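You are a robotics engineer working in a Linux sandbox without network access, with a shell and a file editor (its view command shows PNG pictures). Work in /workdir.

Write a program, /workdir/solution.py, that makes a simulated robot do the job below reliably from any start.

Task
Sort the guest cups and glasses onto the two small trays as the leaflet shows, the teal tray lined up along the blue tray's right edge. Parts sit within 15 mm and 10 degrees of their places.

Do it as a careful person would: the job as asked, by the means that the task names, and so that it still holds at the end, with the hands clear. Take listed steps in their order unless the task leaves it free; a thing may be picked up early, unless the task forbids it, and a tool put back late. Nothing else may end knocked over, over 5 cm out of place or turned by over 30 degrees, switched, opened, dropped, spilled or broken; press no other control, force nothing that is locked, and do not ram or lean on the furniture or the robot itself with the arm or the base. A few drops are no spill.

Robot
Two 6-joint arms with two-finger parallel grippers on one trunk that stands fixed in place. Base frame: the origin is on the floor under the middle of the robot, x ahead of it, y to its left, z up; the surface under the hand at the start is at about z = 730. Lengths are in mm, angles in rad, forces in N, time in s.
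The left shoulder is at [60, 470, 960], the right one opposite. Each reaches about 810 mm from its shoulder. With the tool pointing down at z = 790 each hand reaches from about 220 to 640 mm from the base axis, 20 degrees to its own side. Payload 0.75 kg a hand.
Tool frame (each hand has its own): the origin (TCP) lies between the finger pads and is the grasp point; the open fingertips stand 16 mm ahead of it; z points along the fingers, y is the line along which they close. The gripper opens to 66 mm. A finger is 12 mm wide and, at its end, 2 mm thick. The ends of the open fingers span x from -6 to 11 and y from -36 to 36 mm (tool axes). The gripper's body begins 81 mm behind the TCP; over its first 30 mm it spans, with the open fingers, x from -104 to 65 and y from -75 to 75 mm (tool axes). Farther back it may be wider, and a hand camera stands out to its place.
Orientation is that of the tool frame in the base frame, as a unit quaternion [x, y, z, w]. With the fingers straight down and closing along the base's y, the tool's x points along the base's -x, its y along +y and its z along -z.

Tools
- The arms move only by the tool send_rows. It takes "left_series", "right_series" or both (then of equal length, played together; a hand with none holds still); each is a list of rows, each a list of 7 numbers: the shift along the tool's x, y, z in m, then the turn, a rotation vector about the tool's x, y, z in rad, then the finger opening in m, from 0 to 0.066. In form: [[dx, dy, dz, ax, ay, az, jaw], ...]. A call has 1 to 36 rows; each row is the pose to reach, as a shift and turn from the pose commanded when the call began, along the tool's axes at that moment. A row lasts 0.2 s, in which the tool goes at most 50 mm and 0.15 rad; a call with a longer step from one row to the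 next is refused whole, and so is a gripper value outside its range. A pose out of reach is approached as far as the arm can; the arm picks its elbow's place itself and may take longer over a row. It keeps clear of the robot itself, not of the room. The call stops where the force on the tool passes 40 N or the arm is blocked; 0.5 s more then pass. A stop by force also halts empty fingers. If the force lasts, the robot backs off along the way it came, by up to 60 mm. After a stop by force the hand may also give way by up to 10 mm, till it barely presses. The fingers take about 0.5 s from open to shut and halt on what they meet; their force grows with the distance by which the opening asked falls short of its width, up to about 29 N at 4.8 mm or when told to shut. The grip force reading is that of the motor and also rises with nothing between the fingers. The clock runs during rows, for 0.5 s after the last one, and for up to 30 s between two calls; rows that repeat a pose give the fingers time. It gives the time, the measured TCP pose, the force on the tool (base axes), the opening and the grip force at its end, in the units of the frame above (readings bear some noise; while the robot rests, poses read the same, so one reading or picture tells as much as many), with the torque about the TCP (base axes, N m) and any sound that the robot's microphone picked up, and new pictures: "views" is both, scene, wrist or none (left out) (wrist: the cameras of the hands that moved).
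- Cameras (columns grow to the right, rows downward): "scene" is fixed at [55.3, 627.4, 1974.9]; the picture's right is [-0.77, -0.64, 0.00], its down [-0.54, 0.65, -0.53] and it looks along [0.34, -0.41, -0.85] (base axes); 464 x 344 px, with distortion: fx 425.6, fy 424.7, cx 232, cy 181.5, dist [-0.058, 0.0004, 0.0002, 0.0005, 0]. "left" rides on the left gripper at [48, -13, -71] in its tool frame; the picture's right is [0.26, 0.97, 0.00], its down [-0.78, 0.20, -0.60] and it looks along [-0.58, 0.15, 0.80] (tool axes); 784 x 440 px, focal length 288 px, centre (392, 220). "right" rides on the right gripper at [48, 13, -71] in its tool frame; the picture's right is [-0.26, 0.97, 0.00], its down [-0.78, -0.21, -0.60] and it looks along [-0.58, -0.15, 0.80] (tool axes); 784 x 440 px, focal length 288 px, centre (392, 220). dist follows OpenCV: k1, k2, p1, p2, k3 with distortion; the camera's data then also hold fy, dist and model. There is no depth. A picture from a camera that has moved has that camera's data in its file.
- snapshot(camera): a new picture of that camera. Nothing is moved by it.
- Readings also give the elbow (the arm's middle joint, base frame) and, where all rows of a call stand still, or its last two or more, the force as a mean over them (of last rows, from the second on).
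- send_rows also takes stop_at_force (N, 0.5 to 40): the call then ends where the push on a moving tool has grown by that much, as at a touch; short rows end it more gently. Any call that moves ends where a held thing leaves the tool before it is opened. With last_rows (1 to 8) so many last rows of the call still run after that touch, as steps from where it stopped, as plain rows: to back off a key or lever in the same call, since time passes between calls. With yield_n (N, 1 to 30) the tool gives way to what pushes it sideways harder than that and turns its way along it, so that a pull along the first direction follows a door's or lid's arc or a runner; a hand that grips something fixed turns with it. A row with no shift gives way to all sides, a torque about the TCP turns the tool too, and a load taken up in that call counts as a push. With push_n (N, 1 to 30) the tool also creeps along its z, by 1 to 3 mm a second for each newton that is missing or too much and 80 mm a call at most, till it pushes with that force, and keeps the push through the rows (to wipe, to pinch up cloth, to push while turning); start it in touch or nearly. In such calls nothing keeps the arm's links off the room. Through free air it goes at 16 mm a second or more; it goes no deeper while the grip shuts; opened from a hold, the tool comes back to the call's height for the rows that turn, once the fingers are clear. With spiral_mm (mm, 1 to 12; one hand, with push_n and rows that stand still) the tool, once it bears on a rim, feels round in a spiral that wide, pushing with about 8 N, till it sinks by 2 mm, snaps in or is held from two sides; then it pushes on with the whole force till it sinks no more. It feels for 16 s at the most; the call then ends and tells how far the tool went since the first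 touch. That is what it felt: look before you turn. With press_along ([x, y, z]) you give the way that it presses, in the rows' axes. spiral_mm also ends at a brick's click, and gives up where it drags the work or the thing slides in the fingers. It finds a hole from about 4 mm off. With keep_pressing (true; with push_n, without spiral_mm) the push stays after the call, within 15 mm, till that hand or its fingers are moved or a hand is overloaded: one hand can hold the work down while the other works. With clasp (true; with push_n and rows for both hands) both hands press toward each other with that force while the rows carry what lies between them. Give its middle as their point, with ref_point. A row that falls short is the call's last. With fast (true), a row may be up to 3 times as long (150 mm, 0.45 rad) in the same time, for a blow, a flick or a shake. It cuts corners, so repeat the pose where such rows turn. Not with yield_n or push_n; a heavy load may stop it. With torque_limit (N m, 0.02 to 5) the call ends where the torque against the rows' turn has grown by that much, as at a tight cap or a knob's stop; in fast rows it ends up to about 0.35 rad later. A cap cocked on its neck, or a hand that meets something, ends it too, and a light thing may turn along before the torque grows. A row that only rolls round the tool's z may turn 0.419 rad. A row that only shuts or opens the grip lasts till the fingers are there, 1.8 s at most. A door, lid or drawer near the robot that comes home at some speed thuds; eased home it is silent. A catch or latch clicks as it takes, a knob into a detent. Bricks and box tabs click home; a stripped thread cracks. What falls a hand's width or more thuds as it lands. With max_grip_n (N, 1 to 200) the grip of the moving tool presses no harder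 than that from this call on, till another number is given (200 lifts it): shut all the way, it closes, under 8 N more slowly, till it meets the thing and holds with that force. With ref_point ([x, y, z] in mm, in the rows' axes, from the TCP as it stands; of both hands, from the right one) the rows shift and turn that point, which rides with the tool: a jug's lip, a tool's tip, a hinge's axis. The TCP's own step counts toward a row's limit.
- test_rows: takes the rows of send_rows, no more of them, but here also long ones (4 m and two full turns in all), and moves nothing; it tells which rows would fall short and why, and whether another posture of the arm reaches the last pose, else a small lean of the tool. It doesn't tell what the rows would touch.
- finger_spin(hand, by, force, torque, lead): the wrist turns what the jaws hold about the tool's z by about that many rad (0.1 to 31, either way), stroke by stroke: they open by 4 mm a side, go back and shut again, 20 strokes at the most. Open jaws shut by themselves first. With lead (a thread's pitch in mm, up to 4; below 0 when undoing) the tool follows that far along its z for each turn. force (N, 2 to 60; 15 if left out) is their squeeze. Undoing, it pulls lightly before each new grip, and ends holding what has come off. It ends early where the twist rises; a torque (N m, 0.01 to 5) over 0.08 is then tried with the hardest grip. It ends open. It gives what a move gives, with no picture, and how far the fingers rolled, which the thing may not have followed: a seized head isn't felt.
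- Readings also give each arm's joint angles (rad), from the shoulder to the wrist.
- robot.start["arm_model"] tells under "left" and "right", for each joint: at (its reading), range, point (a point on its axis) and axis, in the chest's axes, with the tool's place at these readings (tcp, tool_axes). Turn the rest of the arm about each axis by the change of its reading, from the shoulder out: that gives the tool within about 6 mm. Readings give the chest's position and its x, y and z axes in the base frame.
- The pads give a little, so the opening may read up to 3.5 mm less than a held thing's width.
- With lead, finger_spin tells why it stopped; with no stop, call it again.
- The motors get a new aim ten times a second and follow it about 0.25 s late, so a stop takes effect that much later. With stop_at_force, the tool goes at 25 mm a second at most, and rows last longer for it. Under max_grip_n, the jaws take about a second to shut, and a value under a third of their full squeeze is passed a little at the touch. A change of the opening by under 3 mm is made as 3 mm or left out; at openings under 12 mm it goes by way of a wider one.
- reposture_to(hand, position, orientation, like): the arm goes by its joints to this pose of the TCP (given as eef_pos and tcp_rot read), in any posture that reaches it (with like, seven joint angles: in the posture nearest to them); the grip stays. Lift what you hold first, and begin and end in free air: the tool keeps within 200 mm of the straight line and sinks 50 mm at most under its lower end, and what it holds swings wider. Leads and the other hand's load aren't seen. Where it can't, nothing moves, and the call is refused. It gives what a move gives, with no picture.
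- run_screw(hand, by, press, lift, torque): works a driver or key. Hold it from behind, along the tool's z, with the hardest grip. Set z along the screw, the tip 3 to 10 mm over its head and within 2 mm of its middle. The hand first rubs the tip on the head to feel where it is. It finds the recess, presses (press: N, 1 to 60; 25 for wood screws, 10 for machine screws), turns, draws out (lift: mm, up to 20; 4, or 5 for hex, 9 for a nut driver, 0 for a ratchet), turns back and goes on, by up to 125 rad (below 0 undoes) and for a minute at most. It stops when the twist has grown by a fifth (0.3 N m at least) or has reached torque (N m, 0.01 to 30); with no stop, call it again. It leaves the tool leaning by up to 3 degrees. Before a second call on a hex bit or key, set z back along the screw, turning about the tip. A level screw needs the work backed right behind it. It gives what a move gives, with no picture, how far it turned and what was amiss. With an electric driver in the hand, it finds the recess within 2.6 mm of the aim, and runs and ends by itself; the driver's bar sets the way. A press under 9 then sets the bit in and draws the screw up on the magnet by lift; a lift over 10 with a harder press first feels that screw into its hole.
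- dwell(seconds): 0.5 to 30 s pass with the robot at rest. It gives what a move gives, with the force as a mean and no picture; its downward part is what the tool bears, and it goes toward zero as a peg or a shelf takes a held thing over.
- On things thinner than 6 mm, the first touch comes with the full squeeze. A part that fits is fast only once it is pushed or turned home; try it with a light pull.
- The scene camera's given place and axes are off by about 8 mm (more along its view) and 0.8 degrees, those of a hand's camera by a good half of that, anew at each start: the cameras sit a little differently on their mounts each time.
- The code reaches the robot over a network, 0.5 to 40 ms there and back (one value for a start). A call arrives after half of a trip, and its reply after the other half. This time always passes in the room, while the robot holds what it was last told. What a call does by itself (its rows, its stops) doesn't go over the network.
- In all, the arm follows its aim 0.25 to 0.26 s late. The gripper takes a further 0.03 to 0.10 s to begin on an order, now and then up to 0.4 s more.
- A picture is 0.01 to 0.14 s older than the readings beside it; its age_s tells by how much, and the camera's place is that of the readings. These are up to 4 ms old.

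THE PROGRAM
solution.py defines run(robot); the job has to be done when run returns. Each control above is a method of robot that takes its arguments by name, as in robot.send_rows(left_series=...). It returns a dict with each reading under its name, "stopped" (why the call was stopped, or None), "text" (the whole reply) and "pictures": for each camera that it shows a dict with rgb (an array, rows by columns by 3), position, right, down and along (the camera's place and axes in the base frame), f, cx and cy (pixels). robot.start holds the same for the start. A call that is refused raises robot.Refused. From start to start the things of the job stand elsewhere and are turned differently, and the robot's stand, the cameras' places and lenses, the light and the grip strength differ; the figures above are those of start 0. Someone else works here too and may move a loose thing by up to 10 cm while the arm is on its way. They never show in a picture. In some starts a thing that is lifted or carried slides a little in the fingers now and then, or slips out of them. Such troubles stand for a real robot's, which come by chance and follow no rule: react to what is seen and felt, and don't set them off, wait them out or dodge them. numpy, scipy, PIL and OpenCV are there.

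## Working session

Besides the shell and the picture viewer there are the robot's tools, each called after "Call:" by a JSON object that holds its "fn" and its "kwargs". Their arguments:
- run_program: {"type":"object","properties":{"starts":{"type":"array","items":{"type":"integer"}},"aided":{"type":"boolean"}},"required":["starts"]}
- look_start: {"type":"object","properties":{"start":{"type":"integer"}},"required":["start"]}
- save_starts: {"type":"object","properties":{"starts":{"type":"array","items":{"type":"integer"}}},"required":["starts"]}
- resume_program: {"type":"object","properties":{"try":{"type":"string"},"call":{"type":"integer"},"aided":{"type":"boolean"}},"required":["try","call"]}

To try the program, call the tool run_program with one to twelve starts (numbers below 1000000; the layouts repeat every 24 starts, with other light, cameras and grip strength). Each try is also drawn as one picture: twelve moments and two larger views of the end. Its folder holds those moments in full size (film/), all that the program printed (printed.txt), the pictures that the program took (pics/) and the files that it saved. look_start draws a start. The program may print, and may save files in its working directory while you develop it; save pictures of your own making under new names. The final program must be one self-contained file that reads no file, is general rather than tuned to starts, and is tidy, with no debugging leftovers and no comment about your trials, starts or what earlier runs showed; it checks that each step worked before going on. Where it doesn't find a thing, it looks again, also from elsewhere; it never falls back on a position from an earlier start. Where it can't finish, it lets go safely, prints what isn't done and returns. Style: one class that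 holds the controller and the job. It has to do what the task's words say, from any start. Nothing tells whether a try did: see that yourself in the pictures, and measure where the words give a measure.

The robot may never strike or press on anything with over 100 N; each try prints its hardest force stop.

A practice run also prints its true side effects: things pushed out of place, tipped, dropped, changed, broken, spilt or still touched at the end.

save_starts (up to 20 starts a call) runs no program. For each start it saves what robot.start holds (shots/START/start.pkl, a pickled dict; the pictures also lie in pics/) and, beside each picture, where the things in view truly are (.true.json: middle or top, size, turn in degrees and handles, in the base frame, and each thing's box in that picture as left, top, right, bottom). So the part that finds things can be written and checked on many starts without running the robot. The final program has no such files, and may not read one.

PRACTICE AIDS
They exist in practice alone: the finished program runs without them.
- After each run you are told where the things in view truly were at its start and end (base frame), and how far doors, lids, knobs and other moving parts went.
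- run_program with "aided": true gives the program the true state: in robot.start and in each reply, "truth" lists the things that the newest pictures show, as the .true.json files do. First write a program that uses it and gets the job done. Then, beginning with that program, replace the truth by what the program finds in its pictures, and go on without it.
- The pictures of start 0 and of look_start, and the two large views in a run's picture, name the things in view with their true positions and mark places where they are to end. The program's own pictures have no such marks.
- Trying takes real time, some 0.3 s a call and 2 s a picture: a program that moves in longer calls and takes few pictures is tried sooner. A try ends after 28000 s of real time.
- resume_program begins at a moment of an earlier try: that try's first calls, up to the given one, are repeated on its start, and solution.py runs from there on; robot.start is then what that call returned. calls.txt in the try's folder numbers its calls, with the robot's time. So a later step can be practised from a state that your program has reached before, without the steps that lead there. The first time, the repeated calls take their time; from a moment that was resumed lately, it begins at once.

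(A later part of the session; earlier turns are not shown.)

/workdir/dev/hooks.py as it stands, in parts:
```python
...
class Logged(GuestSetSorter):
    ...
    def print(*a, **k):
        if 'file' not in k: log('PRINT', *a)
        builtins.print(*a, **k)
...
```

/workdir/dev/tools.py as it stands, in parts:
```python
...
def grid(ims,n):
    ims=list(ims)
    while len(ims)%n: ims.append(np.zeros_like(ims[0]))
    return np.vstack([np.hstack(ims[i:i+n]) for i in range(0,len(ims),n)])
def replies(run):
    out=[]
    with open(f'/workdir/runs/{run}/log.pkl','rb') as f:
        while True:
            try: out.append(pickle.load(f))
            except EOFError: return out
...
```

Call:
{"fn": "run_program", "kwargs": {"starts": [26]}}

```text
start 26: the program ran to its end; ended at 10 s after 291 calls; force stops 0; side effects: none; picture: runs/010_start26/film.png
truly, at the start (base frame, mm): small tray middle [519.0, 134.0, 739.0], turned -83.0 degrees; small tray middle [447.0, -166.0, 739.0], turned -89.0 degrees; guest cup middle [511.0, 325.0, 766.0], turned -50.0 degrees; guest cup middle [300.0, 300.0, 766.0], turned 102.0 degrees; guest cup middle [595.0, -343.0, 766.0], turned 31.0 degrees; guest cup middle [782.0, 349.0, 766.0], turned -114.0 degrees; guest cup middle [730.0, 255.0, 766.0], turned 18.0 degrees; guest cup middle [321.0, -385.0, 766.0], turned 125.0 degrees; tall guest glass middle [607.0, 449.0, 780.0], turned 101.0 degrees; tall guest glass middle [508.0, -350.0, 780.0], turned 134.0 degrees; tall guest glass middle [596.0, -438.0, 780.0], turned -164.0 degrees; dimpled guest glass middle [428.0, -350.0, 758.0], turned 170.0 degrees; dimpled guest glass middle [518.0, 421.0, 758.0], turned 26.0 degrees; dimpled guest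 glass middle [756.0, -383.0, 758.0], turned 80.0 degrees; dimpled guest glass middle [719.0, -305.0, 758.0], turned -178.0 degrees; dimpled guest glass middle [597.0, 327.0, 758.0], turned 63.0 degrees
truly, at the end (base frame, mm): small tray middle [519.0, 134.0, 739.0], turned -83.0 degrees; small tray middle [447.0, -166.0, 739.0], turned -89.0 degrees; guest cup middle [511.0, 325.0, 766.0], turned -50.0 degrees; guest cup middle [300.0, 300.0, 766.0], turned 102.0 degrees; guest cup middle [595.0, -343.0, 766.0], turned 31.0 degrees; guest cup middle [782.0, 349.0, 766.0], turned -114.0 degrees; guest cup middle [730.0, 255.0, 766.0], turned 18.0 degrees; guest cup middle [321.0, -385.0, 766.0], turned 125.0 degrees; tall guest glass middle [607.0, 449.0, 780.0], turned 101.0 degrees; tall guest glass middle [508.0, -350.0, 780.0], turned 134.0 degrees; tall guest glass middle [596.0, -438.0, 780.0], turned -164.0 degrees; dimpled guest glass middle [428.0, -350.0, 758.0], turned 170.0 degrees; dimpled guest glass middle [518.0, 421.0, 758.0], turned 26.0 degrees; dimpled guest glass middle [756.0, -383.0, 758.0], turned 80.0 degrees; dimpled guest glass middle [719.0, -305.0, 758.0], turned -178.0 degrees; dimpled guest glass middle [597.0, 327.0, 758.0], turned 63.0 degrees
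```

```bash
cd /workdir && cut -c1-600 runs/010_start26/out.txt; grep -h "hold" runs/009_start2[578]/out.txt | grep -v TRAY | awk '{print}' | python3 -c "
import sys,re,numpy as np
R=[]
for l in sys.stdin:
    n=[float(x) for x in re.findall(r'-?\d+\.?\d*',l)]
    R.append(n)
R=np.array(R); print(R.shape)
d=np.linalg.norm(R[:,5:8],axis=1); t=np.linalg.norm(R[:,8:11],axis=1)
for r in R[(d>2.5)|(t>3.5)|((R[:,0]<.5)&(R[:,1]>.3))]: print(r.tolist())
print((R[:,1]<.45).mean())
"
```

```text
90 0 -60 [(250, 'B'), (250, 'B'), (234, 'B'), (226, 'B')]
90 0 -170 [(250, 'B'), (242, 'B'), (234, 'B'), (226, 'B')]
90 0 -330 [(250, 'B'), (250, 'B'), (234, 'B'), (226, 'B')]
0 0 -60 [(234, 'B'), (226, 'B'), (202, 'B'), (186, 'B')]
0 0 -170 [(234, 'B'), (226, 'B'), (202, 'B'), (194, 'B')]
0 0 -330 [(234, 'B'), (226, 'B'), (202, 'B'), (186, 'B')]
0 45 -60 [(290, 'B'), (290, 'B'), (274, 'B'), (274, 'B')]
0 45 -170 [(290, 'B'), (290, 'B'), (274, 'B'), (274, 'B')]
0 45 -330 [(290, 'o'), (290, 'o'), (290, 'o'), (274, 'B')]
40 22 -60 [(258, 'B'), (258, 'B'), (250, 'B'), (242, 'B')]
40 22 -170 [(258, 'B'), (258, 'B'), (250, 'B'), (242, 'B')]
40 22 -330 [(290, 'o'), (290, 'o'), (290, 'o'), (282, 'o')]
right hand would fall short: row 1 (row 1: the arm can't take that pose from this posture; short by 5.0 mm and 0.017 rad; another posture of the arm reaches the last pose)
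right hand would fall short: row 1 (row 1: the arm can't take that pose from this posture; short by 5.0 mm and 0.017 rad; another posture of the arm reaches the last pose)
dict_keys(['stopped', 'text', 'right hand would fall short', 'pictures'])
(158, 11)
[0.67, 0.52, -0.7, 2.9, 1.3, 2.6, 2.7, -1.2, 0.7, -0.9, -0.7]
[0.58, 0.5, -2.8, 0.5, 1.9, -2.1, -2.4, 0.6, -1.3, 1.3, 1.3]
[0.78, 0.68, -3.7, 2.1, 0.9, 0.2, 2.4, -1.4, 0.2, 1.7, -0.1]
[0.42, 0.46, -2.8, -0.7, 2.8, 0.0, 0.0, 0.0, 0.0, 0.0, 0.0]
[0.41, 0.73, -3.3, 0.5, 2.0, 0.0, 0.0, 0.0, 0.0, 0.0, 0.0]
[0.37, 0.68, -4.8, 0.2, 1.9, 0.0, 0.0, 0.0, 0.0, 0.0, 0.0]
[0.48, 0.73, -4.9, 7.8, 5.8, -4.0, 7.7, 3.3, 2.5, 4.3, -2.1]
[0.44, 0.57, -5.0, -0.1, 1.3, 0.0, 0.0, 0.0, 0.0, 0.0, 0.0]
[0.48, 0.45, -4.7, -0.2, 1.5, 0.0, 0.0, 0.0, 0.0, 0.0, 0.0]
[0.66, 0.62, -11.5, -5.1, 15.5, -6.8, -4.9, 14.0, -0.9, 8.7, 0.9]
[0.4, 0.6, -3.4, -0.1, 3.3, 0.0, 0.0, 0.0, 0.0, 0.0, 0.0]
[0.55, 0.52, -4.7, -4.0, 5.9, -1.4, -3.8, 2.6, 0.3, 2.9, -0.3]
[0.66, 0.48, -6.1, -7.7, 16.0, -1.3, -3.7, 10.1, -0.9, 9.3, 1.0]
[0.96, 0.6, -4.2, -0.1, -8.1, -1.5, -0.2, -4.3, -1.0, 1.0, 0.2]
[0.85, 0.68, -1.6, -0.2, 0.2, -1.3, 0.1, 6.9, 0.0, 2.5, 0.0]
0.189873417721519
```

```bash
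cd /workdir && for p in "0.48/0.73" "0.66/0.62" "0.66/0.48" "0.85/0.68"; do grep -h -B9 -A13 "hold $p" runs/009_start2[578]/out.txt | grep -E "PICK|PUT|hold|PLACED|grip|#" | cut -c1-150; echo; done; grep -l "hold 0.66/0.62" runs/*/out.txt; grep -l "hold 0.66/0.48" runs/*/out.txt;  grep -l "hold 0.48/0.73" runs/*/out.txt
```

```text
  #179 t453 r [ 748 -303  819] err [-1.6  3.  -3.9] [0.2 0.3 0.4] F [-7 -3  0] w 65.8
  #180 t454 r [ 747 -303  819] err [-0.9 -1.9 -4.5] [-0.1  0.5 -0.2] F [-5  0 -2] w 65.8
  #181 t456 r [ 747 -303  819] err [ 0.2 -1.2 -1.3] [-0.2  0.3  0. ] F [ 2  0 -1] w 65.8
  #182 t458 r [ 747 -303  784] err [ 1.3 -0.5  3.3] [ 0.2 -0.3 -0.3] F [2 0 0] w 65.8
  #183 grip 0 -> 51.0 17.3 [ 749.1 -302.9  787.4]
PUT #183 [ 552.1 -132.8] az 10
  #184 t461 r [ 749 -303  812] err [-1.3 -1.2 -5. ] [-0.2  0.5 -0.2] F [-3 -1 -2] w 51.0
     hold 0.48/0.73 rim [-4.9  7.8  5.8] d [-4.   7.7  3.3] dturn [ 2.5  4.3 -2.1]
  #185 t466 r [ 546 -142  865] err [-2.1  1.5 -0.4] [ 0.2  0.1 -0.1] F [ 0  1 -2] w 51.0
     hold 0.54/0.35 rim [-4.9  7.8  5.8] d [0. 0. 0.] dturn [0. 0. 0.]
  #186 t468 r [ 546 -142  800] err [-0.3  1.6  0.5] [0.2 0.1 0.2] F [ 1  2 -3] w 51.0
     hold 0.55/0.43 rim [-4.9  7.8  5.8] d [0. 0. 0.] dturn [0. 0. 0.]
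  #187 t470 r [ 546 -141  789] err [ 1.1 -0.8  2.5] [ 0.2 -0.1 -0.2] F [-1  0  1] w 51.0
  #188 grip 66.0 -> 66.1 0.0 [ 547.6 -142.7  791.9]
  #189 t473 r [ 548 -143  827] err [ 1.6 -0.3  1.5] [ 0.1 -0.4 -0.2] F [ 0  0 -2] w 66.1
  #190 t476 r [ 485 -145  875] err [-0.1  0.3  1.9] [ 0.1 -0.1  0.3] F [ 2  3 -1] w 66.1
PLACED oranD [-0.8 -5.2]

  #217 t554 r [ 507 -360  863] err [ 0.1 -1.5 -1.5] [-0.2 -0.1  0.1] F [ 0  0 -3] w 60.9
  #218 t557 r [ 507 -360  828] err [ 0.8 -0.2 -0.4] [ 0.1 -0.2 -0. ] F [ 0  0 -1] w 60.9
  #219 grip 0 -> 44.9 17.9 [ 507.7 -359.8  827.7]
PUT #219 [546.2  37.8] az 50
  #220 t560 r [ 508 -360  853] err [ 0.9 -0.9 -1.2] [-0.1 -0.  -0.3] F [ 4 -1 -3] w 44.9
     hold 0.48/0.45 rim [-4.7 -0.2  1.5] d [0. 0. 0.] dturn [0. 0. 0.]
  #221 t566 r [543  34 905] err [-4.7 -0.2 -2.1] [-0.4  0.7  0.4] F [-5 -7 -2] w 44.9
     hold 0.66/0.62 rim [-11.5  -5.1  15.5] d [-6.8 -4.9 14. ] dturn [-0.9  8.7  0.9]
  #222 t568 r [530  26 844] err [ 1.7 -1.1 -0.8] [ 0.   0.3 -0.3] F [ 2  2 -1] w 44.9
     hold 0.56/0.00 rim [-11.5  -5.1  15.5] d [0. 0. 0.] dturn [0. 0. 0.]
  #223 t570 r [530  27 833] err [ 1.2 -0.5 -0.6] [ 0.   0.2 -0. ] F [ 3  2 -3] w 44.9
  #224 grip 61.0 -> 60.9 0.1 [531.9  26.5 833.3]
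  #225 t574 r [532  26 868] err [-0.5  1.2  1.2] [ 0.1 -0.2  0.3] F [ 4  4 -1] w 60.9
  #226 t576 r [498 -21 875] err [ 0.  -0.2  0.3] [-0.2 -0.4 -0.3] F [-3 -2 -2] w 60.9
PLACED cleaT [-1.7  2.6]
  #227 t581 r [ 290 -370 1000] err [1.  0.3 1.7] [-0.1 -0.8  0. ] F [3 1 0] w 60.9
PICK #227 blacC [295.    1.2] left az -60 tilt 0
  #228 t585 l [295   1 875] err [2.9 2.4 5.5] [-0.4 -0.1  0.3] F [-6 12  0] w 66.1

  #94 grip 0 -> 51.3 16.4 [ 768.4 -319.5  786. ]
PUT #94 [579.2 -61.5] az 60
  #95 t244 r [ 768 -319  811] err [-1.4 -0.9 -6.4] [-0.4  0.4 -0.1] F [ 8  2 -3] w 51.3
     hold 0.40/0.60 rim [-3.4 -0.1  3.3] d [0. 0. 0.] dturn [0. 0. 0.]
  #96 t249 r [577 -66 865] err [-0.2  0.1 -0.6] [-0.2 -0.   0.2] F [-3 -1 -2] w 51.3
     hold 0.55/0.52 rim [-4.7 -4.   5.9] d [-1.4 -3.8  2.6] dturn [ 0.3  2.9 -0.3]
  #97 t251 r [572 -66 800] err [-0.4  0.7  1. ] [-0.1 -0.2 -0. ] F [-4 -2  0] w 51.3
     hold 0.66/0.48 rim [-6.1 -7.7 16. ] d [-1.3 -3.7 10.1] dturn [-0.9  9.3  1. ]
  #98 t253 r [565 -72 803] err [ 0.3 -1.1 -3. ] [-0.3  0.1 -0.2] F [-1  1 -3] w 51.3
  #99 t255 r [565 -72 792] err [ 0.5 -1.1 -0.1] [-0.3 -0.  -0.2] F [-3 -2 -1] w 51.3
  #100 grip 66.0 -> 65.9 0.1 [565.8 -71.9 793.9]
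  #101 t258 r [566 -72 829] err [ 2.1 -0.3  0.5] [ 0.2 -0.1 -0.6] F [ 3  2 -2] w 65.9
  #102 t261 r [ 542 -129  875] err [ 0.3 -2.4  0.7] [-0.2  0.2 -0.1] F [-1  0 -2] w 65.9
PLACED blueD [-5.8  2.6]
PICK #102 greeD [ 520.5 -410.5] right az 10 tilt 12
  #103 t265 r [ 498 -415  875] err [1.4 1.  1.7] [ 0.1 -0.3  0.2] F [ 4  1 -1] w 65.9
  #104 t267 r [ 520 -411  816] err [0.3 1.6 0.4] [ 0.1 -0.3 -0.1] F [ 5  1 -1] w 65.9

  #142 t363 r [ 306 -311  814] err [-0.3 -0.8  0.8] [0.1 0.1 0.3] F [ 2  1 -2] w 65.9
  #143 t365 r [ 306 -311  779] err [ 0.6 -0.7  0.6] [ 0.1 -0.2 -0.2] F [ 3  2 -3] w 65.9
  #144 grip 0 -> 48.9 15.9 [ 306.6 -311.7  779.7]
PUT #144 [ 448.3 -123.8] az 40
  #145 t368 r [ 307 -312  805] err [-0.8 -0.  -0.2] [ 0.1  0.1 -0.1] F [ 1  1 -1] w 48.9
     hold 0.96/0.65 rim [-0.3 -0.2 -6.7] d [ 0.  -0.2 -0.4] dturn [ 0.3 -0.7  0. ]
  #146 t372 r [ 448 -125  815] err [-0.9 -0.   0.2] [ 0. -0. -0.] F [-2 -2  0] w 49.4
     hold 0.85/0.68 rim [-1.6 -0.2  0.2] d [-1.3  0.1  6.9] dturn [0.  2.5 0. ]
  #147 t374 r [ 447 -126  800] err [-0.2  0.4 -1.6] [-0.   0.3 -0. ] F [-1  0 -3] w 49.4
     hold 0.74/0.68 rim [-1.9 -0.1  0.7] d [-0.3  0.1  0.5] dturn [-0.2 -0.5  0. ]
  #148 t376 r [ 447 -126  790] err [ 0.3 -0.9  0.7] [-0.1 -0.1  0.1] F [ 0 -1 -1] w 49.4
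  #149 grip 66.0 -> 65.9 0.1 [ 447.7 -126.2  790.5]
  #150 t379 r [ 448 -126  825] err [0.9 0.8 1.2] [ 0.2 -0.2  0.1] F [ 3  2 -2] w 65.9
  #151 t381 r [ 449 -126  875] err [-0.9 -0.1 -2.8] [ 0.  -0.1  0. ] F [ 3  3 -2] w 65.9
PLACED pinkD [-0.5 -1.6]
  #152 t385 r [ 290 -370 1000] err [0.8 0.2 0.5] [ 0.  -0.   0.4] F [6 3 3] w 65.9
PICK #152 cleaT [600.5 471. ] left az 0 tilt 22
  #153 t389 l [559 471 875] err [-2.2  0.7  3.7] [-0.1 -0.1  0.3] F [-8  0  0] w 61.0

runs/009_start27/out.txt
runs/009_start28/out.txt
runs/009_start27/out.txt
```

```bash
cd /workdir && python3 -c "
import sys; sys.path.insert(0,'dev')
from tools import *
L=replies('009_start27'); M=replies('009_start28')
ims=[]
for X,ids in ((L,(220,221,222)),(M,(95,96,97)),(L,(184,185,186))):
    for i in ids:
        p=list(X[i]['pictures'].values())[0]
        im=np.ascontiguousarray(p['rgb'][60:400,170:630,::-1]); cv2.putText(im,str(i),(5,20),0,.7,(0,0,255),2); ims.append(im)
cv2.imwrite('v/a.png',grid(ims,3))
"; grep -B8 "grip 0 -> 44.9 17.9" runs/009_start27/out.txt | grep PICK; grep -E "PICK #(8|9). " runs/009_start28/out.txt;  grep -E "PICK #17" runs/009_start27/out.txt
```

```text
PICK #215 cleaT [ 509.6 -356.1] right az 60 tilt 45
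PICK #89 blueD [ 773.  -316.9] right az 10 tilt 45
PICK #177 oranD [ 751.6 -301.8] right az 10 tilt 39
```

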